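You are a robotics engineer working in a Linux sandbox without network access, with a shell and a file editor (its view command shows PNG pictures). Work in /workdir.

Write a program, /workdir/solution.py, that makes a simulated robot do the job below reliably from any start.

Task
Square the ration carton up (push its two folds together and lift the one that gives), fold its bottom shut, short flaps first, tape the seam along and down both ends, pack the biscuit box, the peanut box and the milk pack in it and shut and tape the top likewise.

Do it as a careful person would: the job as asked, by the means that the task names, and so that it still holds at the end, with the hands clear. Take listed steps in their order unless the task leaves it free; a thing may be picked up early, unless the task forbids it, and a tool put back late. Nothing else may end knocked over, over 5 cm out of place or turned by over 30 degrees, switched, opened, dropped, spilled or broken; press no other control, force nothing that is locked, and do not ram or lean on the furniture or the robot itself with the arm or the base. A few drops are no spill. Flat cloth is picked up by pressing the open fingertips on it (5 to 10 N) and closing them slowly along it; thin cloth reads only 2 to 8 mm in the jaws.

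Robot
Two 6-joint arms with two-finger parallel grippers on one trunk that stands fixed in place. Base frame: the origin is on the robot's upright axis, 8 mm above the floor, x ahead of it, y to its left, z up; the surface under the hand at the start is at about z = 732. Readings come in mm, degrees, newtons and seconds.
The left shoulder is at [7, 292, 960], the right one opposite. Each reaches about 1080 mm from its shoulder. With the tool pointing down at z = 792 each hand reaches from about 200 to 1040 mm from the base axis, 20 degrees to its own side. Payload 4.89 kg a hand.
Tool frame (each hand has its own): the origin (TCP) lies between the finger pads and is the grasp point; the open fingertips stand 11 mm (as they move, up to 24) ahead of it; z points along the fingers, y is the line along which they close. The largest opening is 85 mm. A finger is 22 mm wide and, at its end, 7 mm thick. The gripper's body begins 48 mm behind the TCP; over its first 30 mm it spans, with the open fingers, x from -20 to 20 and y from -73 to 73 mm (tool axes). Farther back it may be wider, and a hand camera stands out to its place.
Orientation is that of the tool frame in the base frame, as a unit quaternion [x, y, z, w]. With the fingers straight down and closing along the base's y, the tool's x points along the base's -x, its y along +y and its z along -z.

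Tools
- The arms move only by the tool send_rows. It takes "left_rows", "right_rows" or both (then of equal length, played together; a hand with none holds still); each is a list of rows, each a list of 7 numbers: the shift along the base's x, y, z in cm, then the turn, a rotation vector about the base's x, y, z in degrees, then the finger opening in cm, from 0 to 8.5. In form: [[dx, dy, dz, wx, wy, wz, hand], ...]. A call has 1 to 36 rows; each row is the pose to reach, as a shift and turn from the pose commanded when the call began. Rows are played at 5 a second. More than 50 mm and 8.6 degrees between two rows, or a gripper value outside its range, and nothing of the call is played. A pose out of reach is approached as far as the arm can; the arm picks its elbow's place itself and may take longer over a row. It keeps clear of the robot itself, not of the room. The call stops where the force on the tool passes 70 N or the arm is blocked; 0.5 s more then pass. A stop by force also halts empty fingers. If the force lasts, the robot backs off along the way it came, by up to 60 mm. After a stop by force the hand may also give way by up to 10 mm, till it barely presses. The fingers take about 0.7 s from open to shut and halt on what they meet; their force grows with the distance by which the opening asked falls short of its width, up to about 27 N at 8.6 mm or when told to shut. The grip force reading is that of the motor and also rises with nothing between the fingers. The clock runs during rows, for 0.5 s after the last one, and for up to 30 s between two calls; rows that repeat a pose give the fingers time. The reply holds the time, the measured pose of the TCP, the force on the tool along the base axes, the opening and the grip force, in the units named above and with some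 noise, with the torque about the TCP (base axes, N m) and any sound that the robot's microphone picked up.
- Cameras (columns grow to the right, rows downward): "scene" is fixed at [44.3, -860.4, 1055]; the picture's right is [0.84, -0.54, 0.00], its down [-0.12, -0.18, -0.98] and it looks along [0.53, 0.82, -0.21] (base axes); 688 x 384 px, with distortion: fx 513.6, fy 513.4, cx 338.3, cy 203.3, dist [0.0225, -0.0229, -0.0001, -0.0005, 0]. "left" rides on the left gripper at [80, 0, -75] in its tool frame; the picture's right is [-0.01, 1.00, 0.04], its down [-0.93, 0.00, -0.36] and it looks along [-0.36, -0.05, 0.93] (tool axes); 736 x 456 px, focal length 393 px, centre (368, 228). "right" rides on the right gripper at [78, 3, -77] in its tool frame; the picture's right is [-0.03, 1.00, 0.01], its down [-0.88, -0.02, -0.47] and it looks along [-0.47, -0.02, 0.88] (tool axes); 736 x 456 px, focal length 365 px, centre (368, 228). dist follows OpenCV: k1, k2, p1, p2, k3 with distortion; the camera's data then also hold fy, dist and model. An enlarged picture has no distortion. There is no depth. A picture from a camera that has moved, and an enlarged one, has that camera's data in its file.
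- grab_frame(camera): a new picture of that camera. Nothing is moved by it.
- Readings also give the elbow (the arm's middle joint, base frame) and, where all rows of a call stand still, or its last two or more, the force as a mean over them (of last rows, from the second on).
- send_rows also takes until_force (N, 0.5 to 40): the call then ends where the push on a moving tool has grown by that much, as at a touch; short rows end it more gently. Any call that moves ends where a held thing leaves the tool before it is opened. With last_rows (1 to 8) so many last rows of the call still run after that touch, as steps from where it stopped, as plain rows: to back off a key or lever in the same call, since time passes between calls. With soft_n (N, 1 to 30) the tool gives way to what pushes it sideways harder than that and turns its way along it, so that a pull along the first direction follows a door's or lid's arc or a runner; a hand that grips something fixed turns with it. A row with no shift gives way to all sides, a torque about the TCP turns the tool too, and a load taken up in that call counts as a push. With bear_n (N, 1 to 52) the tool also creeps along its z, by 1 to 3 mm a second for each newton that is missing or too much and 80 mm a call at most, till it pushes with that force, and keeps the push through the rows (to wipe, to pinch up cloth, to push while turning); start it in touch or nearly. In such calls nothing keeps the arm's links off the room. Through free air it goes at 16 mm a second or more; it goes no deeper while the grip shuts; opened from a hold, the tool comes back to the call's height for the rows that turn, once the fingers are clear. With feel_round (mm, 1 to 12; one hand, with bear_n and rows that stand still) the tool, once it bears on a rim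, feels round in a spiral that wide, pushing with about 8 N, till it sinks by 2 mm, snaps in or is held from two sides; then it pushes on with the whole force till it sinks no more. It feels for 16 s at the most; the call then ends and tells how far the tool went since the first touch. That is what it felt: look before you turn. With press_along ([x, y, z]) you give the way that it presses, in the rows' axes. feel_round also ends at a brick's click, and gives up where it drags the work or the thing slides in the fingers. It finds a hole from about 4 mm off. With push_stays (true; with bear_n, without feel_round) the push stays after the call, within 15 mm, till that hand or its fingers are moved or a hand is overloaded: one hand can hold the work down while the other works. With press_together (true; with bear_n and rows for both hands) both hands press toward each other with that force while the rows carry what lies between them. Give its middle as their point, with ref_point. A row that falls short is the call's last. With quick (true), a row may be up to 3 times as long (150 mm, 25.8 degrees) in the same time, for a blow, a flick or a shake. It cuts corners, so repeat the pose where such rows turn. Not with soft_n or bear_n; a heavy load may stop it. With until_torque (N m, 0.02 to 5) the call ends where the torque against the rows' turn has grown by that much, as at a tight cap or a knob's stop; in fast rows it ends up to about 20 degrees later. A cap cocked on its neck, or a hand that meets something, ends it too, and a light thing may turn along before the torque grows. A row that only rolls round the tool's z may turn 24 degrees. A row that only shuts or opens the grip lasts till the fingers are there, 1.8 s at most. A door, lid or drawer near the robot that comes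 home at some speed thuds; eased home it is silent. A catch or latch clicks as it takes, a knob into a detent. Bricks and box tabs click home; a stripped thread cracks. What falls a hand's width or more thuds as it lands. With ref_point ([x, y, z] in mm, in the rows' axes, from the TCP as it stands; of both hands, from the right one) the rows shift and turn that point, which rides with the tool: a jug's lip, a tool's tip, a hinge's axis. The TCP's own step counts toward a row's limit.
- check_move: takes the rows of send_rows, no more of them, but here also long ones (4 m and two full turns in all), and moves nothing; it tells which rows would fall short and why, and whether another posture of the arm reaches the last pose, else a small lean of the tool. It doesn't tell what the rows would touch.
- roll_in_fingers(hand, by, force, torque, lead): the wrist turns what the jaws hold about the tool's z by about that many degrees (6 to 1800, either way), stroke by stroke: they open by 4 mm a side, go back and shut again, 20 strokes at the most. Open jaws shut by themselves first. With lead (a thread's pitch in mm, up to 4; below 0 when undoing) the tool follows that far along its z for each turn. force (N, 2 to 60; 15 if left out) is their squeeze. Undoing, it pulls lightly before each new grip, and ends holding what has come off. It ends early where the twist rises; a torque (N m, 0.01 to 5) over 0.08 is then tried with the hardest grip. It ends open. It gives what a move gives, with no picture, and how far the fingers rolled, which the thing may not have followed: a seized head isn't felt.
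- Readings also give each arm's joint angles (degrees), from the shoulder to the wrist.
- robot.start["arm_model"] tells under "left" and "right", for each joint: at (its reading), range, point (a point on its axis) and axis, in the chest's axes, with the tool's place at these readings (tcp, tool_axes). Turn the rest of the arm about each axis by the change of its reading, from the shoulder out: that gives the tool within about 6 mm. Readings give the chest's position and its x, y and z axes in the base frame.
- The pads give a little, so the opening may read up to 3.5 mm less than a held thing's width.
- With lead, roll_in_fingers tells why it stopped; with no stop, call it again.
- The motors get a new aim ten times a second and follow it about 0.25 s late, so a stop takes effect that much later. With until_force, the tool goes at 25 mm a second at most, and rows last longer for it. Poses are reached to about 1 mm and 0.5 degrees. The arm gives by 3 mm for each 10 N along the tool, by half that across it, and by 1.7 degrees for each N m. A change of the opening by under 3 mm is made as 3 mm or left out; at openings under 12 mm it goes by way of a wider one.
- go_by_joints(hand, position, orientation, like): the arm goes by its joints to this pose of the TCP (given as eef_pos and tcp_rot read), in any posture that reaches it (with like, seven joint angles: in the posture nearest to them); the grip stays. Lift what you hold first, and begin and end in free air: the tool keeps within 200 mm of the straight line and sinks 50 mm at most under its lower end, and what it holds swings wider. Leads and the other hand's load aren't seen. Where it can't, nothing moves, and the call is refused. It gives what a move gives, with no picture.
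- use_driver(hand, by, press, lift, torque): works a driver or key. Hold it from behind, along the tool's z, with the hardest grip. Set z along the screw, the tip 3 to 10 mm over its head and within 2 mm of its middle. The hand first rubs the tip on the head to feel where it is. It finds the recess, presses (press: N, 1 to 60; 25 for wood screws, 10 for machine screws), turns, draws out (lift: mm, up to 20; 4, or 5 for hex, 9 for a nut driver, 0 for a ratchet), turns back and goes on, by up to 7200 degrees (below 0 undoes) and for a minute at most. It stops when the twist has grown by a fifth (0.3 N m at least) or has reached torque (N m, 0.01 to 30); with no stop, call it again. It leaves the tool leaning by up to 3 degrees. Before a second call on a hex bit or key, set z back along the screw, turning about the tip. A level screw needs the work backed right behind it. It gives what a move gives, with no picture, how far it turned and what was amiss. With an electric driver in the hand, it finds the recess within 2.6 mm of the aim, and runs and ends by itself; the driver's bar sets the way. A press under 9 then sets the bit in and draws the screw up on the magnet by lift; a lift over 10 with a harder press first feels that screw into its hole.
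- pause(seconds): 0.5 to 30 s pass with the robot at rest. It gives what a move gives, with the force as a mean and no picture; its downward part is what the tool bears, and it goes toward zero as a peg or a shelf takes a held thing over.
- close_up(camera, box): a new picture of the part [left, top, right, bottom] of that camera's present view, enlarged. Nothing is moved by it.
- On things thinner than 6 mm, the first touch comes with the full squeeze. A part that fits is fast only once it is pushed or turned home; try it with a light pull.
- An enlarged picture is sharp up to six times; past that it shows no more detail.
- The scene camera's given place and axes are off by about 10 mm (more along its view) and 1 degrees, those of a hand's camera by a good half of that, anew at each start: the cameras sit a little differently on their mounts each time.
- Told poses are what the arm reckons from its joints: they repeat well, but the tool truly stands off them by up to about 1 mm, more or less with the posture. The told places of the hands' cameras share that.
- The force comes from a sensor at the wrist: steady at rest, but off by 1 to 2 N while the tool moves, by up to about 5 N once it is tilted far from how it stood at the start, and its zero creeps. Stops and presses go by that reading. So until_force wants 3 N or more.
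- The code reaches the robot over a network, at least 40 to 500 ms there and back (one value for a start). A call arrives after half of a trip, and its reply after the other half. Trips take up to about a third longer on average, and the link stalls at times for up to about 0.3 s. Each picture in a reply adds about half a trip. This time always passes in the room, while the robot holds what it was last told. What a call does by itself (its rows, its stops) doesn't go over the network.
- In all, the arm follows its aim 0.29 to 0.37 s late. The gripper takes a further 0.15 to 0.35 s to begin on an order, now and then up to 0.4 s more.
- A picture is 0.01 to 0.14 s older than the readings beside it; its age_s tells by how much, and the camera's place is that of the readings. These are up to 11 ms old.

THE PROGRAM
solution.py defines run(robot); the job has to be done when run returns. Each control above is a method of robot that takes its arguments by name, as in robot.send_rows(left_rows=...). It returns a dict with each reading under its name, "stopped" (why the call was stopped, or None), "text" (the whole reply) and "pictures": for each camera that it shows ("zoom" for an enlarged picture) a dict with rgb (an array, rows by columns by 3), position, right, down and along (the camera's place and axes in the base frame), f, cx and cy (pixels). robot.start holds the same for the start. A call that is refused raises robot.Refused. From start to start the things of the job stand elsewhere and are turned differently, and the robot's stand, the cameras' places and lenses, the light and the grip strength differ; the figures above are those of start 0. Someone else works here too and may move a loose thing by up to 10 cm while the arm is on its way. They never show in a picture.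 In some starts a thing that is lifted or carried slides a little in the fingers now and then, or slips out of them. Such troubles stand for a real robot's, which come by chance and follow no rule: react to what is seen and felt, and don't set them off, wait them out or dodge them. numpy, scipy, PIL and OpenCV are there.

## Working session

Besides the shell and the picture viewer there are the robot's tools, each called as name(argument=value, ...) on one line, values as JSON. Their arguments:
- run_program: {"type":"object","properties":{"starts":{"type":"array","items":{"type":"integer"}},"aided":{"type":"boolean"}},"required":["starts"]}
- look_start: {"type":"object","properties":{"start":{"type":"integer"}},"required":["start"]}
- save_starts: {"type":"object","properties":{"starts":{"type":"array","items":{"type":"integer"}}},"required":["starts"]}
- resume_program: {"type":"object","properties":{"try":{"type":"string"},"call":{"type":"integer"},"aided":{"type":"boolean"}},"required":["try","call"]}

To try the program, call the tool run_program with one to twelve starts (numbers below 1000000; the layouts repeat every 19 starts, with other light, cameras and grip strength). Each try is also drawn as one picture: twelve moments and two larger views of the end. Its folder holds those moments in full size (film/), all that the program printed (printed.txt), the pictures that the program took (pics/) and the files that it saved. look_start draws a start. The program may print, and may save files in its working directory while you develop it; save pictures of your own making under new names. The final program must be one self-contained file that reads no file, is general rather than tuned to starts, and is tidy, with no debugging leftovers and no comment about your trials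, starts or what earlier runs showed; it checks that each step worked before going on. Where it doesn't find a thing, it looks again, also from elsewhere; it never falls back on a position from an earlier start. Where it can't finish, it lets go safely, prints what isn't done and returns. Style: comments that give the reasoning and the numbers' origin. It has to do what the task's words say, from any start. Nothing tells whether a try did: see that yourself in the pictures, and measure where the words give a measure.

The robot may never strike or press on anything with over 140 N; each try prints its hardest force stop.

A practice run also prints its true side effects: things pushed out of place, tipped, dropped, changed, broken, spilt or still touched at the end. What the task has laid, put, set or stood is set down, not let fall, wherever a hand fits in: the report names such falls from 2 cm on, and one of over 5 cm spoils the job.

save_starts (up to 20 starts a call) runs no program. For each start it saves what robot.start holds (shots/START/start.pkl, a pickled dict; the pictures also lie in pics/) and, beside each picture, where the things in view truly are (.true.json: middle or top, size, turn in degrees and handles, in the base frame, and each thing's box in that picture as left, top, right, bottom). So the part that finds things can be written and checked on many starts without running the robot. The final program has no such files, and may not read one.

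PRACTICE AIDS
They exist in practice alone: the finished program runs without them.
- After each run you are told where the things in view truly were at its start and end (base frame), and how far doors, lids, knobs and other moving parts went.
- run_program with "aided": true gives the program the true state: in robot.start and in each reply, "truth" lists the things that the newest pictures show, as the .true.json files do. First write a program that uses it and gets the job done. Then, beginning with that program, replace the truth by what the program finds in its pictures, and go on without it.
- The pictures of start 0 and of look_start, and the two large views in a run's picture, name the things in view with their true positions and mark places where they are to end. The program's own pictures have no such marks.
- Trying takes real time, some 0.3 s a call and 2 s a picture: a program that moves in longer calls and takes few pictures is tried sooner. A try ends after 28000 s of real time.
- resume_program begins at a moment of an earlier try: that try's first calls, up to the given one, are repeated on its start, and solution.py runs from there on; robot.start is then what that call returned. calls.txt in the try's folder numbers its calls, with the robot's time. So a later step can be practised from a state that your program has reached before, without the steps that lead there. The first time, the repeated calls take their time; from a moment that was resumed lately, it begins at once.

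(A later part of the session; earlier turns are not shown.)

```bash
cd /workdir && cat src/c_plan.py src/e_hands.py
```

```text
# ---------------------------------------------------------------------------------- the planner

ENOUGH = 35.0               # more room than this is no better


def footprint(length, width, z, count=12):
    """An outline with enough points inside it that none of the goods fits between them."""
    return np.vstack([outline(part * length, part * width, z, int(count * part ** 2) + 1) for part in (1, 0.7, 0.4, 0.1)])


CARTON_FOOT = footprint(2 * END, 2 * SIDE, 16)


def tool_with(opening, load=None, balls=None):
    """A hand's balls, with those of a load whose pose in the tool's frame is given."""
    if load is None:
        return hand_balls(opening)
    return np.vstack([hand_balls(opening), np.c_[apply(load, balls[:, :3]), balls[:, 3]]])


class Step:
    """The ways to do one step, the preferred values of each option first. path(*option) gives a few
    key postures."""

    def __init__(self, path, choices, tools):
        self.options = list(itertools.product(*choices))
        self.cost = np.array([sum(ranks) for ranks in itertools.product(*(range(len(c)) for c in choices))])
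        self.paths = np.array([path(*option) for option in self.options])
        self.tools = tools

    def best(self, frame, blocks):
        """The room that the best way leaves with the work at that frame, and that way. Every tight gap
        counts against a way, so that one which all ways share does not hide the others."""
        poses = frame @ self.paths
        found = gaps({hand: poses[:, :, k] for k, hand in enumerate(self.tools)}, self.tools, blocks, frame[2, 3])
        least = np.minimum(found.reshape(-1, *poses.shape[:2]).min(2), ENOUGH)
        pick = np.argmax(least.min(0) + np.minimum(least - 10, 0).sum(0) - self.cost)
        return least[:, pick].min(), self.options[pick]


def both(opening):
    return {hand: hand_balls(opening) for hand in HANDS}


def erecting_steps(order):
    """order is 1 where the fold that gives lies at the right hand, else -1."""
    def squaring(aside):
        return shift(y=aside) @ np.array([fold_grip(-9), opened_to(50), opened_to(90), opened_to(135), *off_folds()])[:, ::order]

    def standing_up(lean, tilt):
        return np.concatenate(quarter_turn(END, TUBE_PROFILE, -1, lean, tilt))[[1, 3, 7, 12, -2, -1], ::order]

    return {"square": Step(squaring, [(0, 15, -15, 30, -30)], both(SHUT)),
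            "stand": Step(standing_up, [(0, 10, -10, 20, -20), (35, 45)], both(SQUEEZE_OPENING))}


def turning_step(quarters, ways):
    def over(*option):
        return np.concatenate([np.concatenate(turn_over_parts(k, *option))[[0, 1, 4, 7, 10, 12, -2, -1]] for k in quarters])

    return Step(over, [ways, (0, 12, -12, 24, -24, 36, -36), (33, 45)], both(SQUEEZE_OPENING))


def closing_steps():
    rims = (RIM_INVERTED, RIM_UPRIGHT)

    def short(*option):
        return [shift(z=air) @ np.array(short_flaps_at(rim, angle, *option))
                for rim in rims for angle, air in ((-15, 40), (90, 0), (130, 0))]

    def long(tilt):
        return [long_flaps_at(RIM_INVERTED, -20, tilt), long_flaps_at(RIM_INVERTED, 90, tilt),
                long_flaps_at(RIM_UPRIGHT, -75, tilt), long_flaps_at(RIM_UPRIGHT, 90, tilt)]

    return {"over": turning_step((0, 1), (1, -1)),
            "short": Step(short, [(0, 1), (15, 28, 2, -10), (15, 28, 2, -10)], both(SHUT)),
            "long": Step(long, [(24, 34)], both(SHUT)),
            "spread": Step(lambda tilt: [spread_at(-25, tilt), spread_at(90, tilt)], [(12, 20, 28)], both(SHUT))}


def taping_steps(slant):
    grip = gun_grip(slant)
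    tools = {"left": hand_balls(OPEN), "right": tool_with(HANDLE_SIZE[1], inv(grip), GUN_BALLS)}

    def first(along, azimuth, tilt, elevation):
        return [[straddle(rim, along, azimuth, tilt), gun @ grip] for rim in (RIM_INVERTED, RIM_UPRIGHT)
                for gun in tape_start(rim, elevation)[2:] + [gun_at(HANDOVER, top_of(rim) + 12, elevation)]]

    def second(along, tilt, elevation):
        return [[steady(rim, along, tilt), gun @ grip] for rim in (RIM_INVERTED, RIM_UPRIGHT)
                for gun in (gun_at(AT_WALL, rim, elevation), gun_at(AT_WALL, rim - TAB, elevation), tape_end(rim)[0])]

    return {"tape end": Step(second, [(-40, -10), (35, 20, 45), (38, 41, BLADE_CLEAR)], tools),
            "tape start": Step(first, [(80, 55), (0, -20, -35), (28, 18, 36), (86, 81, 91)], tools)}


class Slide:
    """The way to slide a thing with that rim over the table: straight, or round a corner."""
    DETOURS = np.array(list(itertools.product((0, -20, 20, -45, 45), (0, -20, 20, -45, 45), (0.5, 0.15))))

    def __init__(self, start, rim, period):
        self.start, self.rim, self.period = start, rim, period

    def best(self, frame, blocks):
        """As for a step; the way is a list of poses. Gliding past a thing takes a quarter of the room
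        that working beside it does, and it need not keep farther off than it begins."""
        first = np.array([*self.start[:2, 3], yaw_of(self.start)])
        change = np.array([*(frame - self.start)[:2, 3], wrap(yaw_of(frame) - first[2], self.period)])
        if abs(change).max() < 1:
            return ENOUGH, []
        vias = first + self.DETOURS[:, 2:] * change + self.DETOURS * (1, 1, 0)
        ways = np.hstack([np.linspace(first, vias, 6, axis=1), np.linspace(vias, first + change, 8, axis=1)[:, 1:]])
        x, y, yaw = np.moveaxis(ways[..., None], 2, 0)
        flat = x + 1j * y + np.exp(1j * np.radians(yaw)) * (self.rim @ (1, 1j, 0))
        points = np.stack([flat.real, flat.imag, 0 * flat.real + frame[2, 3] + self.rim[:, 2]], -1)
        apart = np.array([block.distance(points).min(2) for block in blocks])
        room = np.minimum(4 * np.maximum(apart, apart - apart[..., :1] + 4)[..., 1:].min((0, 2)), ENOUGH)
        pick = np.argmax(room - norm(self.DETOURS[:, :2], axis=1) / 15)
        return room[pick], [place(x, y, frame[2, 3], yaw) for x, y, yaw in (first, vias[pick], first + change)]


class Bench:
    """What is known of the table: its height, and that it reaches under all that was found on it."""

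    def __init__(self, height, points):
        self.height = height
        self.sides = ConvexHull(np.asarray(points)[:, :2]).equations

    def room(self, points):
        """Enough where all the points are on the table, and fast less where they may hang over."""
        return ENOUGH - 3 * max(0, (points[:, :2] @ self.sides[:, :2].T + self.sides[:, 2]).max())


def room_among(blocks, points):
    return min(block.distance(points).min() for block in blocks)


def choose(candidates, steps, blocks):
    """Of (frame, cost, room for the carton) pick the one whose tightest step has the most room for its cost.
    Returns that room, the frame and the way to do each step."""
    best, worth, names = (-np.inf, None, None), -np.inf, list(steps)
    for frame, cost, room in sorted(candidates, key=lambda c: c[1] - c[2]):
        ways = {}
        for name in list(names):
            if room - cost <= worth:
                break
            spare, ways[name] = steps[name].best(frame, blocks)
            room = min(room, spare)
            if room - cost <= worth and name != "slide":    # this step will likely rule out the next one too
                names.insert(0, names.pop(names.index(name)))
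        if room - cost > worth:
            best, worth = (room, frame, ways), room - cost
    return best


def plan_erecting(bench, flat, order, blocks):
    """Where to square the carton and stand it up: where it lies, or after a short drag."""
    middle, rim = flat @ FLAT_MIDDLE, apply(FLAT_MIDDLE, footprint(*FLAT_SIZE, count=20))
    candidates = [(flat, 0, ENOUGH)]
    for dx, dy, off in itertools.product(range(-100, 201, 20), range(-120, 121, 20), range(-30, 31, 10)):
        there = place(middle[0, 3] + dx, middle[1, 3] + dy, bench.height, off - 90 * order) @ inv(FLAT_MIDDLE)
        # The flaps may hang over the table's edge; the wall that the carton will rest on may not.
        room = min(bench.room(apply(there, np.vstack([outline(LENGTH, 2 * SIDE), (LENGTH / 2 + WIDTH, 0, 0)]))),
                   4 * room_among(blocks, apply(there, rim)))
        if room > 10:
            candidates.append((there, 6 + np.hypot(dx, dy) / 50 + abs(wrap(yaw_of(there) - yaw_of(flat))) / 30, room))
    return choose(candidates, {**erecting_steps(order), "slide": Slide(flat, rim, 360)}, blocks)


def gun_lift(gun, slant):
    """The right hand's poses over the lying gun's handle and on it."""
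    grip = gun @ gun_grip(slant)
    return [shift(z=OVER[1]) @ grip, grip]


def gun_raising(gun, grip, blocks):
    """The right hand's path that stands the gun on its nose, as steeply as there is room for. Held level
    in the air, the heavy roll would twist the handle between the pads."""
    nose = shift(ROLLER[0] + ROLLER_RADIUS)
    path = np.array([gun @ nose @ shift(z=angle / 8) @ turn(Y, angle) @ inv(nose) @ grip for angle in range(0, 81, 8)])
    room = np.minimum(*clearance({"right": [path, shift(z=40) @ path]}, {"right": hand_balls(HANDLE_SIZE[1])}, blocks, gun[2, 3]))
    count = max(1, np.argmin(np.append(room >= min(room[0], 12), False)))
    return [*path[:count], shift(z=40) @ path[count - 1]]


def plan_work(bench, carton, gun, blocks):
    """One place and turn of the carton at which it can be shut, taped and turned over, and
    the slant of the grip on the gun. A steep slant gives the pads the longest hold on the handle."""
    rim, candidates = CARTON_FOOT, []
    for x, y, yaw in itertools.product(range(360, 841, 24), range(-360, 61, 24), range(160, 261, 10)):
        there = place(x, y, bench.height, yaw)
        room = bench.room(apply(there, rim))
        if room > 0:            # its flaps swing out as it turns over
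            room = min(room, room_among(blocks, apply(there, np.vstack([footprint(2 * SPAN, 2 * SIDE, 16), outline(340, 2 * SIDE, 150)]))))
        if room > 0:
            candidates.append((there, norm(there[:3, 3] - carton[:3, 3]) / 80, room))
    steps, best = {**closing_steps(), "slide": Slide(carton, rim, 180)}, (-np.inf, None, None, None)
    for slant in (45, 30, 15, 0):
        reach = 10 + clearance({"right": gun_lift(gun, slant)}, {"right": hand_balls(50)}, [], bench.height).min()
        if reach > best[0] and best[0] < 10:
            room, frame, ways = choose(candidates, {**taping_steps(slant), **steps}, blocks)
            if min(room, reach) > best[0] + 2:
                best = (min(room, reach), frame, ways, slant)
    return best


def plan_drag(route, blocks):
    """The two hands' grip, in the flat's frame, for sliding it along a route."""
    moves = inv(route[0]) @ np.array(route)
    step = Step(lambda *option: moves[:, None] @ drag_grip(*option), [(0, 25, -25, 180, 155, 205, 50, -50), (25, 35)], both(SHUT))
    return drag_grip(*step.best(route[0], blocks)[1])


def best_hand(path, choices, opening, frame, blocks):
    """Which hand does a step alone, the other one being parked: the room, the hand and the way."""
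    results = []
    for hand in HANDS:
        step = Step(lambda *option: np.array(path(*option))[:, None], choices, {hand: hand_balls(opening)})
        room, way = step.best(frame, blocks)
        results.append((room, hand, way))
    return max(results, key=lambda result: result[0] + 5 * (result[1] == "left"))


def plan_pinch(route, rim, blocks):
    """The hand and its grip on a flap for sliding the standing carton along a route. At the top, only
    the short flaps stay upright."""
    moves = inv(route[0]) @ np.array([pose for pose, in refine([[pose] for pose in route[:1] + route], 60, 20)])
    flaps = (90, 270, 0, 180) if rim == RIM_INVERTED else (0, 180)
    _, hand, way = best_hand(lambda *option: moves @ flap_pinch(rim, *option), [flaps, (90, -90), (0, 25, -25)],
                             40, route[0], blocks)
    return hand, flap_pinch(rim, *way)


def plan_packing(thing, end, carton, blocks):
    """For one of the goods: the room, the hand, its grip in the thing's frame and its pose in the carton."""
    def in_carton(azimuth, pitch, offset, side):
        return goods_slot(end, side - azimuth) @ goods_grip(thing.size, azimuth, pitch, offset)

    def path(*option):
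        taking, placing = inv(carton) @ thing.pose @ goods_grip(thing.size, *option[:3]), in_carton(*option)
        return [taking, shift(z=60) @ taking, shift(z=130) @ taking, shift(z=OVER_SLOT) @ placing]

    choices = [(0, 180), (14,), (8,)] if thing.size[2] < 60 else [(0, 180, 90, 270), (0, 15, 28), (0,)]
    room, hand, way = best_hand(path, choices + [(90, -90)], np.median(thing.size) + 8, carton, blocks)
    return room, hand, goods_grip(thing.size, *way[:3]), in_carton(*way)


def opened_carton(frame):
    """The upright carton's body, its spread long flaps and its upright short ones."""
    return [Block(frame, (2 * END, 2 * SIDE, RIM_UPRIGHT + FLAP - SHORT_DROP)),
            Block(frame @ shift(z=RIM_UPRIGHT + 10), (LENGTH, 2 * SIDE + 112, 40))]


class Picking:
    """The step of packing one of the goods from beside the opened carton."""

    def __init__(self, thing, end):
        self.thing, self.end = thing, end

    def best(self, frame, blocks):
        # Its neighbours are as near wherever the carton stands, so only the leaflet counts here.
        tall = [block for block in blocks if block.size[2] > 60 and block is not self.thing]
        return 12 + plan_packing(self.thing, self.end, frame, tall + opened_carton(frame))[0], None


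def plan_filling(bench, carton, goods, blocks):
    """The room and the route, if any is needed, to where the gripper can get at all the goods, each given with its slot."""
    candidates = [(carton, 0, ENOUGH)]
    for dx, dy, yaw in itertools.product(range(-120, 81, 40), range(-160, 161, 40), (0, -30, 30)):
        there = shift(dx, dy) @ carton @ turn(Z, yaw)
        candidates.append((there, 12 + np.hypot(dx, dy) / 20 + abs(yaw) / 10, bench.room(apply(there, CARTON_FOOT))))
    steps = {"slide": Slide(carton, CARTON_FOOT, 360), "spread": closing_steps()["spread"],
             **{end: Picking(thing, end) for thing, end in goods}}
    room, _, ways = choose(candidates, steps, blocks)
    return room, ways["slide"]


def plan_nudge(bench, box, end, carton, blocks):
    """Where to drag a box that lies too near to something for the fingers: the hand, its pose on the box and the route."""
    def packing(frame, others):
        return 12 + plan_packing(Block(frame, box.size), end, carton, others)[0], None

    rim, candidates = footprint(*box.size[:2], 16), []
    for far, azimuth in itertools.product((25, 50, 80, 120), range(0, 360, 30)):
        there = box.pose @ shift(far * cosd(azimuth), far * sind(azimuth))
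        candidates.append((there, far / 10, bench.room(apply(there, rim))))
    route = choose(candidates, {"slide": Slide(box.pose, rim, 360), "pack": types.SimpleNamespace(best=packing)}, blocks)[2]["slide"]
    moves = inv(box.pose) @ np.array([shift(z=OVER[0]) @ box.pose, *route])
    _, hand, way = best_hand(lambda *option: moves @ box_drag(box.size, *option), [range(0, 360, 45), (0, 25, 45, -25)],
                             SHUT, box.pose, blocks)
    return hand, box_drag(box.size, *way), route

# ------------------------------------------------------------------------------------ the hands

def sight(target, azimuth, tilt, distance, roll):
    """The tool's pose with its camera at that azimuth, tilt and distance from a target. The target lies
    20 degrees off the tool's axis, in the part of the picture that the fingers leave free."""
    return (place(*target, azimuth) @ turn(Y, tilt) @ turn(Z, roll - azimuth) @ turn(X, 180) @ shift(z=-distance)
            @ turn(Y, 20) @ shift(-79, 0, 76))


GIVE = 0.25                 # mm a newton: between the arm's stated give along the tool and across it
NOTHING = np.zeros((0, 4))
PARKED = {"left": finger(430, 330, 1090, 180, 0), "right": finger(400, -620, 1090, 180, 0)}


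class Hands:
    """Both arms: the poses commanded, moves along paths and round obstacles, and pictures."""

    def __init__(self, robot):
        self.robot, self.reading = robot, robot.start
        self.aim = {hand: self.pose(hand) for hand in HANDS}
        self.opening = {hand: min(OPEN, self.width(hand)) for hand in HANDS}
        self.load = dict.fromkeys(HANDS, NOTHING)       # what a hand holds, as balls in its frame
        self.cameras = {hand: Camera() for hand in HANDS}
        self.heard = []

    def pose(self, hand):
        pose = shift(*self.reading[hand + "_eef_pos"])
        pose[:3, :3] = Rotation.from_quat(self.reading[hand + "_tcp_rot"]).as_matrix()
        return pose

    def force(self, hand):
        return np.array(self.reading[hand + "_ft_force"], float)

    def width(self, hand):
        return self.reading[hand + "_gripper_width"]

    def tool(self, hand, opening=None):
        return np.vstack([hand_balls(self.width(hand) if opening is None else opening), self.load[hand]])

    def balls(self, hand):
        centres, radii, _ = arm_balls(hand, self.pose(hand)[None], hand_balls(self.width(hand)))
        return np.c_[centres[0], radii]

    def note(self, reply):
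        self.reading = {**self.reading, **reply}
        self.heard += reply.get("heard", "").replace(",", " ").split()
        return reply

    def hear(self, sound):
        """How often that sound came since the last time of asking."""
        count, self.heard = self.heard.count(sound), []
        return count

    def wait(self, seconds):
        self.note(self.robot.pause(seconds=seconds))

    def view(self, hand):
        picture = self.note(self.robot.grab_frame(camera=hand))["pictures"][hand]
        return View(self.cameras[hand], picture, np.vstack([self.balls(each) for each in HANDS]))

    def rows(self, hands, steps):
        return {hand + "_rows": [[*(step / 10).tolist(), *twist.tolist(), self.opening[hand] / 10]
                                 for step, twist in (difference(self.aim[hand], poses[k]) for poses in steps)]
                for k, hand in enumerate(hands)}

    def can_follow(self, route):
        """Ask the robot, which knows its own body better than the model does, about all but the last step."""
        steps = refine(route, 30, 6)[:-1]
        with contextlib.suppress(self.robot.Refused):
            if steps:
                reply = self.note(self.robot.check_move(**self.rows(HANDS, steps[::1 + len(steps) // 36])))
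                return "hand would fall short" not in reply["text"]
        return True

    def move(self, who, path, speed=220.0, spin=40.0, hold=0, opening=None, carrying=False, **options):
        """Follow a path: poses for one hand, or tuples of poses for a tuple of hands. Speeds are per second
        and hold counts rows at the end. Tells whether a touch, asked for by until_force, ended it."""
        hands, path = ((who,), [[pose] for pose in path]) if who in HANDS else (who, list(path))
        if opening is not None:
            self.opening.update(dict.fromkeys(hands, float(np.clip(opening, SHUT, OPEN))))
        steps = refine([[self.aim[hand] for hand in hands]] + path, speed / 5, spin / 5)
        steps += steps[-1:] * hold
        for first in range(0, len(steps), 36):
            part, meant = steps[first:first + 36], dict(self.aim)
            try:
                reply = self.note(self.robot.send_rows(**self.rows(hands, part), **options))
            except self.robot.Refused as refusal:
                raise Trouble(f"a move was refused ({refusal})") from None
            meant.update(zip(hands, part[-1]))
            # A stop or a pose out of reach leaves the command where the tool is.
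            short = "out of reach" in reply["text"] or "would meet" in reply["text"]
            let_go = bool(reply["stopped"]) and "left the tool" in reply["text"]
            loose = HANDS if let_go else hands if reply["stopped"] or short else ()
            self.aim = {hand: self.pose(hand) if hand in loose else meant[hand] for hand in HANDS}
            for hand in HANDS:      # fingers that reach the opening asked hold nothing
                if len(self.load[hand]) and (let_go and f"({hand} hand)" in reply["text"] or self.width(hand) < self.opening[hand] + 0.3):
                    self.load[hand] = NOTHING
                    raise Trouble("the load slipped from the fingers")
            if let_go and carrying:
                raise Trouble("the carton slipped from the hands")
            if let_go:
                return self.carry_on(hands, meant, steps[first:], speed, spin, options)
            if reply["stopped"] and "until_force" in options:
                return True
            if reply["stopped"]:
                raise Trouble(f"a move was stopped ({reply['stopped']})")
            if short and max(norm(self.aim[hand][:3, 3] - meant[hand][:3, 3]) for hand in hands) > 12:
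                raise OutOfReach("an arm did not reach its pose")
        return False

    def carry_on(self, hands, meant, steps, speed, spin, options):
        """Open fingers that leave the card count as losing a held thing, which halts both arms."""
        for hand in set(HANDS) - set(hands):
            self.move(hand, [meant[hand]], speed=40)
        reached = np.argmin([norm(poses[0][:3, 3] - self.aim[hands[0]][:3, 3]) for poses in steps[:36]])
        return self.move(hands, steps[reached:], speed, spin, **options)

    def touch(self, hand, beyond, force=4.0):
        """Go toward a pose till the hand meets something, and tell whether it did."""
        return self.move(hand, [beyond], speed=15, spin=10, hold=1, until_force=force)

    def press(self, hand, path, force, direction, speed=40):
        """Follow a path while bearing on a surface. The command creeps along as far as the hand went and
        the arm gave."""
        self.move(hand, path, speed, hold=5, bear_n=force, press_along=direction.tolist())
        creep = (self.pose(hand) - self.aim[hand])[:3, 3] @ direction + GIVE * force
        self.aim[hand] = shift(*creep * direction) @ self.aim[hand]

    def grip(self, who, opening):
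        hands = (who,) if who in HANDS else who
        if any(abs(self.opening[hand] - opening) > 0.1 for hand in hands):
            self.move(hands, [[self.aim[hand] for hand in hands]], hold=2, opening=opening)

    def routes(self, start, goal):
        """Ways from one posture to another, the plainest first: straight, over the top, one hand after
        the other, and by way of the parking poses or of poses scattered round the straight way."""
        def raised(poses, height):
            return [shift(z=height * (norm(a - b) > 1)) @ pose for pose, a, b in zip(poses, start, goal)]

        yield [start, goal]
        parked, scatter = [PARKED[hand] for hand in HANDS], np.random.default_rng(0)
        for height in (50, 120, 220):
            yield [start, raised(start, height), raised(goal, height), goal]
        for height in (0, 60, 160):
            up, over = raised(start, height), raised(goal, height)
            for via in ([up[0], over[1]], [over[0], up[1]]):
                yield [start, up, via, over, goal]
        for attempt in range(240):
            up, over = raised(start, scatter.uniform(0, 160)), raised(goal, scatter.uniform(0, 160))
            via = []
            for a, b, rest in zip(up, over, parked):
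                pose = blend(blend(a, b, scatter.uniform()), rest, min(1, scatter.uniform(0, 1.5)))
                pose = shift(*scatter.normal(0, attempt / 2, 3)) @ pose @ turn(scatter.normal(0, attempt / 8, 3))
                via.append(pose if norm(a - b) > 1 else a)
            yield [start, up, via, over, goal]

    def travel(self, goals, blocks, table, opening=None, spin=42.0):
        """Go through free air to the poses given by hand; the other hand stays as it is."""
        hands = tuple(hand for hand in HANDS if hand in goals)
        start = [self.aim[hand] for hand in HANDS]
        goal = [goals.get(hand, self.aim[hand]) for hand in HANDS]
        tools = {hand: self.tool(hand, max(self.width(hand), (opening or 0) * (hand in goals))) for hand in HANDS}

        def room(postures):
            return gaps(dict(zip(HANDS, np.swapaxes(postures, 0, 1))), tools, blocks, table, hands)

        # Ask for 20 mm in every gap all the way, but near the ends for no more than they have themselves.
        # Ways that give this come first; then the best of those that at least touch nothing.
        def free_routes():
            first, last, tight = room([start]), room([goal]), []
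            for route in self.routes(start, goal):
                found = room(refine(route, 20, 6))
                count = np.arange(found.shape[1])
                spare = (found - np.minimum(np.minimum(first + 2 * count, last + 2 * count[::-1]), 20)).min()
                if spare > -4:
                    yield route
                elif (found > np.minimum(np.minimum(first, last) - 8, 0)).all():
                    tight.append((-spare, len(tight), route))
            yield from (route for _, _, route in sorted(tight))

        chosen = next(filter(self.can_follow, itertools.islice(free_routes(), 8)), None)
        if chosen is None:
            raise OutOfReach("there is no free way for the arms")
        self.move(hands, [[pose for hand, pose in zip(HANDS, poses) if hand in goals] for poses in chosen[1:]],
                  spin=spin, hold=1, opening=opening)
        # In free air the reading is the better guide, so the next move takes out what error is left.
        self.aim.update({hand: self.pose(hand) for hand in hands})

    def viewpoint(self, hand, target, wish, other, blocks, table, enough):
        """The pose nearest to the wish (azimuth, tilt, distance, roll) that leaves the arm enough room, with
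        the other hand at its pose and nothing in the line of sight."""
        changes = np.array(list(itertools.product((0, -25, 25, -60, 60), (0, -12, 12, -25, 25), (0, -60, 70, 150),
                                                  (0, -30, 30, -65, 65, -110, 110))))
        poses = np.array([sight(target, *values) for values in wish + changes])
        both_poses = {each: (poses if each == hand else np.broadcast_to(other, poses.shape))[:, None] for each in HANDS}
        room = clearance(both_poses, {each: self.tool(each, OPEN) for each in HANDS}, blocks, table, (hand,))[:, 0]
        rays = np.linspace(apply(poses, [(79, 0, -76)])[:, 0], target, 16, axis=1)
        for block in blocks:
            if block.distance(np.asarray(target)) > 0:
                room = np.minimum(room, np.maximum(15 + block.distance(rays[:, :-1]).min(1), 8))
        return poses[np.argmax(np.minimum(room, enough) - abs(changes) @ (0.08, 0.15, 0.03, 0.04))]
```

```bash
cd /workdir && cat src/g_job.py | head -260
```

```text
# -------------------------------------------------------------------------------------- the job

SET_TIME = 10.0             # a crease held for that long keeps about 60 % of its bend
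TRIES = 4


class Job:
    def __init__(self, robot):
        self.hands = Hands(robot)
        self.scene = Scene(self.hands)
        self.steps = closing_steps()
        self.bench = self.order = self.slant = self.work_place = self.turning = None
        self.held = None            # the name of what a hand holds, that hand, and its pose in the thing's frame
        self.gun_place = None       # where the gun belongs
        self.slots = {}             # where each of the goods that are not packed yet is to go
        self.strips = {RIM_INVERTED: 0, RIM_UPRIGHT: 0}

    def stages(self):
        return [("find the things", self.find_things),
                ("square the carton up", self.square_up),
                ("stand it bottom up", self.stand_up),
                ("slide it to where there is room", self.slide_to_work),
                ("fold the bottom's short flaps", lambda: self.fold_short(RIM_INVERTED)),
                ("fold the bottom's long flaps", lambda: self.fold_long(RIM_INVERTED)),
                ("tape the bottom", lambda: self.tape(RIM_INVERTED)),
                ("tip the carton onto its end", self.tip_over),
                ("set it upright", self.set_upright),
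                ("slide it clear of the goods", self.assign_slots),
                ("open its top", self.spread),
                ("pack the biscuit box", lambda: self.pack("biscuit box")),
                ("pack the peanut box", lambda: self.pack("peanut box")),
                ("pack the milk pack", lambda: self.pack("milk pack")),
                ("slide the carton back", self.slide_back),
                ("fold the top's short flaps", lambda: self.fold_short(RIM_UPRIGHT)),
                ("fold the top's long flaps", lambda: self.fold_long(RIM_UPRIGHT)),
                ("tape the top", lambda: self.tape(RIM_UPRIGHT)),
                ("take the hands away", lambda: self.scene.travel(PARKED))]

    def persist(self, stage):
        """After a mishap, let go, see how the carton stands and begin the stage anew."""
        for attempt in range(TRIES):
            try:
                if attempt and self.bench:
                    self.scene.locate_carton()
                return stage()
            except Trouble as trouble:
                print(f"Letting go, because {trouble}.")
                self.let_go()
                if attempt == TRIES - 1:
                    raise

    def let_go(self):
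        """Take the hands apart and up out of the work, and put back what is held."""
        hands, scene = self.hands, self.scene
        line = (hands.aim["right"] - hands.aim["left"])[:3, 3] * (1, 1, 0)
        apart = [shift(*side * line / norm(line)) @ hands.aim[hand] for hand, side in zip(HANDS, (-20, 20))]
        with contextlib.suppress(Trouble):
            if self.held and not len(hands.load[self.held[1]]):
                (name, hand, _), self.held = self.held, None
                scene.keep(name, place(*hands.aim[hand][:2, 3], scene.table, 0), scene.sizes[name])
            for hand in HANDS:
                if hands.width(hand) > hands.opening[hand] + 1 and not len(hands.load[hand]):
                    hands.grip(hand, hands.width(hand) + 16)
            if all(pose[2, 3] < scene.table + 220 for pose in apart):
                hands.move(HANDS, [apart], speed=60)
            for hand in HANDS:
                balls = hands.tool(hand)
                rise = scene.table + 2 * SPAN + 15 - (apply(hands.aim[hand], balls[:, :3])[:, 2] - balls[:, 3]).min()
                if rise > 0:
                    with contextlib.suppress(Trouble):
                        hands.move(hand, [shift(z=rise) @ hands.aim[hand]], speed=100)
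            if self.held:
                self.put_back()
            scene.travel(PARKED)

    @property
    def carton(self):
        return self.scene.pose["carton"]

    def way(self, step):
        return self.steps[step].best(self.carton, self.scene.obstacles("carton"))[1]

    def hover(self, name, goals, opening=SHUT):
        """Bring the hands to the poses that goals() gives for a thing, and see that it has stayed meanwhile."""
        scene, wanted = self.scene, 0.3 if name == "carton" else 0.5
        for _ in range(3):
            scene.travel(goals(), opening=opening)
            support, before = scene.still_there(name, [hand for hand, pose in goals().items() if pose is not PARKED[hand]]), scene.pose[name]
            if support > wanted:
                return
            scene.find_again(name)
            if norm((scene.pose[name] - before)[:3, 3]) > 8 or abs(wrap(yaw_of(scene.pose[name]) - yaw_of(before))) > 5:
                break
            wanted = support - 0.12     # it is there, and only shows poorly from so near
        raise Trouble(f"the {name} has moved")

    def hover_both(self, poses, opening=SHUT):
        self.hover("carton", lambda: dict(zip(HANDS, self.carton @ poses())), opening)

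    def push_between(self):
        """How hard the hands press toward each other, but for the sensors' zero."""
        line = (self.hands.aim["right"] - self.hands.aim["left"])[:3, 3]
        return (self.hands.force("right") - self.hands.force("left")) @ line / norm(line) / 2

    # Erecting

    def find_things(self):
        self.scene.survey()
        self.scene.locate_carton()
        self.bench = self.scene.bench()

    def drag_flat(self, route):
        hands = self.hands
        grip = plan_drag(route, self.scene.obstacles("carton"))
        self.hover_both(lambda: shift(z=70) @ grip)
        hands.move(HANDS, [self.carton @ shift(z=12) @ grip], speed=120)
        for hand, pose in zip(HANDS, self.carton @ shift(z=-8) @ grip):
            if not hands.touch(hand, pose):
                raise Trouble("the flat carton was not felt")
        pressed = inv(self.carton) @ shift(z=-2.5) @ np.array([hands.aim[hand] for hand in HANDS])
        hands.move(HANDS, [self.carton @ pressed], hold=1)
        hands.move(HANDS, [pose @ pressed for pose, in refine([[pose] for pose in route], 20, 4)], speed=100, hold=1)
        hands.move(HANDS, [route[-1] @ shift(z=50) @ pressed], speed=120)
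        self.scene.keep_carton(FLAT, route[-1])
        self.scene.locate_carton()

    def square_up(self):
        hands = self.hands
        self.order = 1 if self.carton[1, 0] < 0 else -1
        self.steps.update(erecting_steps(self.order))
        route = plan_erecting(self.bench, self.carton, self.order, self.scene.obstacles("carton"))[2]["slide"]
        if route:
            self.drag_flat(route)
        aside = shift(y=self.way("square")[0])
        self.hover_both(lambda: aside @ fold_grip(-14, 70)[::self.order])

        # The fingers' edges have to meet the folds to a millimetre, so each hand feels for the table.
        hands.move(HANDS, [self.carton @ aside @ fold_grip(-14, 8)[::self.order]], speed=100, hold=1)
        felt = []
        for hand in HANDS:
            if not hands.touch(hand, shift(z=-22) @ hands.aim[hand]):
                raise Trouble("the table was not felt")
            felt.append(apply(hands.pose(hand), [(PAD, 0, tip_ahead(SHUT))])[0, 2])
        if np.ptp(felt) > 4.5:
            raise Trouble("a finger came down on something")
        self.scene.set_table(np.mean(felt))
        self.bench.height = self.scene.table
        own = np.array([shift(z=height - np.mean(felt)) for height in felt])

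        def go(path, **options):
            hands.move(HANDS, own @ self.carton @ aside @ np.array(path)[:, ::self.order], **options)

        go([fold_grip(-12), fold_grip(-4)], speed=50, hold=1)
        zero = self.push_between()
        go([fold_grip(9)], speed=15, hold=1)
        if self.push_between() - zero < 8:
            raise Trouble("the folds were not felt")
        go([opened_to(angle) for angle in (5, 10, 20, 30, 40)], speed=80, hold=1)
        if self.push_between() - zero > 30:
            raise Trouble("the fold did not give")
        # Bent to 135 degrees, as far as they go, the creases spring back to square.
        go([opened_to(angle) for angle in (*range(50, 131, 10), 135)], speed=80, hold=2)
        hands.wait(SET_TIME)
        go([opened_to(angle) for angle in (125, 115, 105, 95, 88)] + off_folds(), speed=80)
        self.scene.keep_carton(TUBE, self.carton)
        self.scene.locate_carton(FLAT)
        if self.scene.shapes["carton"] is FLAT or abs(self.scene.sizes["carton"][0] - 90) > 12:
            raise Trouble("the carton did not stay square")

    # Moving the carton

    def roll(self, parts, outcome, goal):
        """One quarter turn between the two hands, from above the walls to above them again at the goal."""
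        hands, scene, before = self.hands, self.scene, self.scene.shapes["carton"]
        self.hover_both(lambda: parts[0][0], SQUEEZE_OPENING)
        way = np.array([blend(self.carton, goal, min(k / 9, 1)) for k in range(len(parts[2]))])[:, None]
        approach, squeeze, carry, leave = [frame @ np.array(part) for frame, part in zip((self.carton, self.carton, way, goal), parts)]
        hands.move(HANDS, approach, speed=120, hold=2)
        zero = self.push_between()
        line = (squeeze[0, 1] - squeeze[0, 0])[:3, 3]
        tighter = np.array([shift(*side * line / norm(line)) for side in (1.5, -1.5)])
        for _ in range(5):
            hands.move(HANDS, squeeze, speed=50, hold=2)
            if self.push_between() - zero > 10:
                break
            squeeze, carry = tighter @ squeeze, tighter @ carry
        else:
            raise Trouble("the carton was not felt between the hands")
        try:
            # Fingers that the load has pried apart count as losing their hold when they spring back, unless they are opening.
            hands.move(HANDS, carry, speed=150, hold=2, opening=SQUEEZE_OPENING + 4, carrying=True)
            hands.move(HANDS, leave, speed=60)
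        except Trouble:             # it may have fallen either way
            self.let_go()
        scene.keep_carton(outcome, goal)
        scene.locate_carton(before)
        if scene.shapes["carton"] is before:
            raise Trouble("the carton did not turn")

    def stand_up(self):
        parts = quarter_turn(END, TUBE_PROFILE, -1, *self.way("stand"))
        self.roll([np.array(part)[:, ::self.order] for part in parts], carton_shape(RIM_INVERTED, 0, 0), self.carton)

    def tip_over(self):
        self.turning = self.way("over")
        self.roll(turn_over_parts(0, *self.turning), on_end_shape(self.turning[0]), self.work_place)

    def set_upright(self):
        self.steps["upright"] = turning_step([1], self.turning[:1])
        self.roll(turn_over_parts(1, *self.way("upright")), carton_shape(RIM_UPRIGHT, 0, 0), self.work_place)

    def pull(self, route, rim):
        """Slide the standing carton along a route by one of its upright flaps."""
        if not route:
            return
        hands, scene = self.hands, self.scene
        hand, pinch = plan_pinch(route, rim, scene.obstacles("carton"))
        self.hover("carton", lambda: {**PARKED, hand: self.carton @ shift(z=60) @ pinch}, 40)
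        hands.move(hand, [self.carton @ pinch], speed=100)
        hands.grip(hand, SHUT)
        if not 1.5 < hands.width(hand) < 8:
            raise Trouble("the flap was not gripped")
        # The table's drag skews an untaped carton; a few fading swings let it spring square again.
        turned = wrap(yaw_of(route[2]) - yaw_of(route[0]))
        swings = [route[-1] @ turn(Z, np.sign(turned) * angle) for angle in (12, -9, 6, -3, 0) if abs(turned) > 30]
        hands.move(hand, [pose @ pinch for pose, in refine([[pose] for pose in route + swings], 20, 8)], speed=90, hold=2)
        hands.grip(hand, 40)
        hands.move(hand, [route[-1] @ shift(z=60) @ pinch], speed=120)
        scene.keep_carton(scene.shapes["carton"], route[-1])
        scene.locate_carton()
        off = inv(route[-1]) @ self.carton
        if norm(off[:3, 3]) > 25 or abs(yaw_of(off)) > 12:
            raise Trouble("the carton did not follow the hand")

    def slide_to_work(self):
        scene = self.scene
        for name in ("gun", *GOODS):
            scene.glance(name)
        room, _, ways, self.slant = plan_work(self.bench, self.carton, scene.pose["gun"], scene.obstacles("carton"))
        if room < -25:
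            raise Trouble("the tape gun or the carton is out of reach")
        self.steps.update(taping_steps(self.slant))
        self.pull(ways["slide"], RIM_INVERTED)
        # Its two ends are alike; from here on x is the one that points toward the robot.
        self.work_place = self.carton @ turn(Z, 180 * (abs(wrap(yaw_of(self.carton) - 210)) > 90))
        scene.keep_carton(scene.shapes["carton"], self.work_place, (scene.sizes["carton"][0], 0, 0, 0, 0))

    def filling_route(self, slots):
        goods = [(self.scene.blocks[name][0], end) for name, end in slots.items()]
        return plan_filling(self.bench, self.carton, goods, self.scene.obstacles("carton"))

    def assign_slots(self):
        """A box goes to each end, and the tall pack last between them."""
        choices = [dict(zip(GOODS, (end, -end, 0))) for end in (1, -1)]
        (_, route), self.slots = max(((self.filling_route(slots), slots) for slots in choices),
                                     key=lambda plan: plan[0][0] - 12 * bool(plan[0][1]))
        self.pull(route, RIM_UPRIGHT)

    def slide_back(self):
        if norm((self.carton - self.work_place)[:3, 3]) > 14 or abs(yaw_of(inv(self.work_place) @ self.carton)) > 7:
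```

```bash
cd /workdir && cat src/g_job.py | tail -n +261
```

```text
            slide = Slide(self.carton, CARTON_FOOT, 360)
            self.pull(slide.best(self.work_place, self.scene.obstacles("carton"))[1], RIM_UPRIGHT)

    # Folding

    def fold_short(self, rim):
        """Bent well past level, the short flaps stay down while the long ones come over them."""
        def at(angle):
            return np.array(short_flaps_at(rim, angle, *way))

        way = self.way("short")
        self.hover_both(lambda: shift(z=45) @ at(-15))
        self.hands.move(HANDS, [self.carton @ at(angle) for angle in (-15, *range(0, 141, 10), 147)], speed=60, hold=2)
        self.hands.wait(SET_TIME)
        self.hands.move(HANDS, self.carton @ np.array([at(130), at(100), at(75), shift(z=90) @ at(75)]), speed=100)
        self.scene.keep_carton(carton_shape(rim, 88, self.scene.shapes["carton"].sizes[-1]), self.carton)
        self.scene.locate_carton()

    def fold_long(self, rim):
        def at(angle):
            return np.array(long_flaps_at(rim, angle, *way))

        way, first = self.way("long"), -20 if rim == RIM_INVERTED else -75
        self.hover_both(lambda: shift(z=45 + FLAP * (1 - cosd(first))) @ at(first))
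        if self.hands.move(HANDS, [self.carton @ at(angle) for angle in range(first, 91, 5)], speed=60, hold=2, until_force=28):
            raise Trouble("the long flaps jammed")
        self.hands.wait(SET_TIME)
        self.hands.move(HANDS, self.carton @ np.array([at(80), at(60), at(40), at(25), shift(z=50) @ at(25)]), speed=100)
        self.scene.keep_carton(carton_shape(rim, 90, 52), self.carton)
        self.scene.locate_carton()

    def spread(self):
        """Bend the long flaps outward, to make room for the gripper and its camera."""
        def at(angle):
            return np.array(spread_at(angle, *way))

        way = self.way("spread")
        self.hover_both(lambda: shift(z=50) @ at(-25))
        self.hands.move(HANDS, [self.carton @ at(angle) for angle in (-25, *range(0, 91, 10))], speed=60, hold=2)
        self.hands.wait(SET_TIME)
        self.hands.move(HANDS, self.carton @ np.array([at(70), at(50), at(30), shift(z=60) @ at(30)]), speed=100)
        self.scene.keep_carton(carton_shape(RIM_UPRIGHT, 0, -52), self.carton)
        self.scene.locate_carton()

    # Handling the gun and the goods

    def take(self, name, hand, grip, width, margin, balls):
        """Grip a thing of that width, the fingers open by a margin more. Its balls are in its own frame."""
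        hands, scene = self.hands, self.scene
        self.hover(name, lambda: {**PARKED, hand: shift(z=OVER[name == "gun"]) @ scene.pose[name] @ grip}, width + margin)
        if hands.move(hand, [scene.pose[name] @ grip], speed=25, hold=2, until_force=5):
            raise Trouble(f"the fingers came down on the {name}")
        # The gun needs the full force; the light boxes get only as much as takes up the pads' give.
        hands.grip(hand, SHUT if name == "gun" else width - 7)
        if not hands.opening[hand] + 0.7 < hands.width(hand) or abs(hands.width(hand) - width) > 6:
            raise Trouble(f"the {name} was not gripped")
        self.held = (name, hand, grip)
        hands.load[hand] = np.c_[apply(inv(grip), balls[:, :3]), balls[:, 3]]
        del scene.blocks[name]

    def release(self, margin):
        hand, self.held = self.held[1], None
        self.hands.load[hand] = NOTHING
        self.hands.grip(hand, self.hands.width(hand) + margin)

    def put_back(self):
        hands, scene, (name, hand, grip) = self.hands, self.scene, self.held
        home = self.gun_place if name == "gun" else scene.pose[name]
        on = home @ grip
        if name == "gun":
            path = shift(z=5) @ np.array(gun_raising(home, grip, scene.obstacles())[::-1])
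        else:
            path = [shift(z=130) @ on, shift(z=40) @ on]
        scene.travel({**PARKED, hand: path[0]})
        hands.move(hand, path, speed=120, spin=30)
        hands.touch(hand, shift(z=-10) @ on, 5)
        self.release(28 if name == "gun" else 18)
        scene.keep(name, home.copy(), scene.sizes[name])
        hands.move(hand, [shift(z=OVER[name == "gun"]) @ on], speed=120)

    def nudge(self, name):
        """Drag a box into the open under a fingertip; the pad holds it better than the table does."""
        hands, scene = self.hands, self.scene
        hand, on, route = plan_nudge(self.bench, scene.blocks[name][0], self.slots[name], self.carton, self.around(name))
        self.hover(name, lambda: {**PARKED, hand: shift(z=OVER[0]) @ route[0] @ on})
        hands.move(hand, [shift(z=15) @ route[0] @ on], speed=80)
        if not hands.touch(hand, shift(z=-8) @ route[0] @ on):
            raise Trouble(f"the {name} was not felt")
        on = inv(route[0]) @ shift(z=-1) @ hands.aim[hand]
        hands.move(hand, [pose @ on for pose in route] + [shift(z=OVER[0]) @ route[-1] @ on], speed=50)
        scene.keep(name, route[-1], scene.sizes[name])

    def around(self, name):
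        return self.scene.obstacles(name, "carton") + opened_carton(self.carton)

    def pack(self, name):
        def plan():
            scene.find_again(name)
            return plan_packing(scene.blocks[name][0], self.slots[name], self.carton, self.around(name))

        hands, scene = self.hands, self.scene
        if name not in self.slots:
            return
        # It may have come to lie under a flap or against a neighbour.
        room, hand, grip, placing = plan()
        if room < -4:
            self.pull(self.filling_route(self.slots)[1], RIM_UPRIGHT)
            room, hand, grip, placing = plan()
        if room < -4 and scene.sizes[name][2] < 60:
            self.nudge(name)
            room, hand, grip, placing = plan()

        size, placing = scene.sizes[name], self.carton @ placing
        balls = np.array([(x * size[0] / 3, 0, 25, 32) for x in (-1, 0, 1)])
        self.take(name, hand, grip, abs(grip[:2, 1]) @ size[:2], 16, balls)
        hands.move(hand, [shift(z=130) @ hands.aim[hand]], speed=120)
        scene.travel({hand: shift(z=OVER_SLOT) @ placing})
        hands.view(hand)
        hands.move(hand, [shift(z=150) @ placing], speed=80)
        if hands.move(hand, [shift(z=32) @ placing], speed=25, until_force=4.5):
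            raise Trouble(f"the {name} caught on its way in")
        if not hands.touch(hand, shift(z=-20) @ placing):
            raise Trouble(f"the {name} did not meet the carton's floor")
        self.release(18)
        del self.slots[name]
        hands.move(hand, [shift(z=OVER_SLOT) @ placing], speed=100)
        scene.locate_carton()

    # Taping

    def tape(self, rim):
        """A strip that was heard to unwind all along counts unless bare card is seen; a second one always does."""
        if not self.strips[rim]:
            self.lay_strip(rim)
        if self.strips[rim] < 2 and self.scene.looks_bare(rim):
            self.lay_strip(rim)

    def take_gun(self):
        scene = self.scene
        scene.find_again("gun")
        grip = gun_grip(self.slant)
        self.take("gun", "right", grip, HANDLE_SIZE[1], 29, GUN_BALLS)
        if self.gun_place is None:
            self.gun_place = scene.pose["gun"]
        self.hands.move("right", gun_raising(scene.pose["gun"], grip, scene.obstacles()), spin=42)
        return grip

    def lay_strip(self, rim):
        hands, scene, grip = self.hands, self.scene, self.take_gun()

        # The roller has to run within 10 mm of the seam, so the other camera sees how the gun sits now.
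        way, yaw = self.way("tape start"), yaw_of(self.carton)
        scene.travel({**PARKED, "right": shift(z=30) @ self.carton @ tape_start(rim, way[-1])[0] @ grip})
        roll = apply(hands.pose("right") @ inv(grip), [(40, -20, 28)])[0]
        views = [scene.look(left=(roll, (yaw + side, 65, 290, yaw + side)))[0] for side in (-45, -5)]
        self.held = ("gun", "right", fit_held_gun(views, hands.pose("right"), grip)[0])

        unwound = all(self.run_tape(rim, *way))
        self.strips[rim] += unwound
        self.put_back()
        scene.locate_carton()
        if not unwound:
            raise Trouble("the tape did not unwind all along")

    def run_tape(self, rim, along, azimuth, tilt, elevation):
        """Lay one strip up the far end, along the seam and down the near end, and cut it. Tells for each
        of the three whether tape was heard to unwind."""
        hands, scene, carton, top, grip = self.hands, self.scene, self.carton, top_of(rim), self.held[2]
        ahead, width, heard = carton[:3, 0], hands.width("right"), []

        def at(*guns):
            return [carton @ gun @ grip for gun in guns]

        def onward(forward, up=0.0):
            return [shift(*forward * ahead + up * Z) @ hands.aim["right"]]

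        def lean(end, height, elevation):
            zero = hands.force("right")
            hands.move("right", at(gun_on(end, height, elevation, ON_END)), speed=30, hold=3)
            if end * (hands.force("right") - zero) @ ahead < 2.5:
                raise Trouble("the roller did not meet the carton's end")

        def check():
            if hands.width("right") > width + 4:
                raise Trouble("the roller caught on an edge")

        # The left hand holds both long flaps down, until enough tape is laid to do that.
        scene.travel({"left": carton @ straddle(rim, along, azimuth, tilt, -75)}, opening=OPEN)
        hands.move("left", [carton @ straddle(rim, along, azimuth, tilt, 12)], speed=60, hold=2)
        hands.move("right", at(*tape_start(rim, elevation)), speed=100, hold=3)
        hands.hear("rip")
        lean(-1, top - TAB, elevation)
        hands.move("right", onward(0, TAB - 4), speed=25)
        heard.append(hands.hear("rip") > 0)
        # Pressed down on the very edge the roller would slip back, so it clears that by a hair.
        hands.move("right", at(*[gun_at(x - END, top + z, elevation) for x, z in ((-2, 5), (0, 14), (6, 13), (13, 11))]),
                   speed=25, hold=2)
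        check()
        hands.press("right", onward(0), ON_SEAM, -Z)
        hands.press("right", onward(HANDOVER + END - 13), ON_SEAM, -Z)
        check()

        hands.move("left", [carton @ straddle(rim, along, azimuth, tilt, -50)], speed=60)
        scene.keep_carton(carton_shape(rim, 90, 90), carton)
        scene.travel({"left": PARKED["left"]})
        hands.press("right", onward(END - 13 - HANDOVER), ON_SEAM, -Z)
        hands.move("right", onward(22), speed=25)
        check()
        heard.append(hands.hear("rip") > 3)

        # The gun leans over for the near end only beyond the edge: leaning, it gives too much to get past it.
        along, tilt, low = self.way("tape end")
        hands.move("right", at(*[gun_at(AT_WALL + 6, top + 8, angle) for angle in np.linspace(elevation, low, 9)],
                               gun_at(AT_WALL + 6, top - 7, low)), speed=80)
        scene.travel({"left": carton @ steady(rim, along, tilt, -30)})
        hands.move("left", [carton @ steady(rim, along, tilt, 10)], speed=30, hold=3)
        lean(1, top - 7, low)
        # Rolling down, the tape's drag lifts the roller off, so it bears harder as far as the blade allows.
        hands.move("right", at(gun_on(1, top - TAB, low, ON_END + 1 + (BLADE_CLEAR - low) / 2)), speed=25, hold=2)
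        check()
        heard.append(hands.hear("rip") > 0)
        hands.move("right", at(*[gun_on(1, top - TAB, angle, 5) for angle in np.linspace(BLADE_CLEAR + 3, CUT, 3)]), speed=50, hold=2)
        hands.move("right", at(*tape_end(rim)), speed=100)
        hands.move("left", [carton @ steady(rim, along, tilt, -40)], speed=60)
        return heard


def run(robot):
    job = Job(robot)
    stages = job.stages()
    for number, (_, stage) in enumerate(stages):
        try:
            job.persist(stage)
        except Trouble:
            print("Not done:", "; ".join(name for name, _ in stages[number:]))
            return
```

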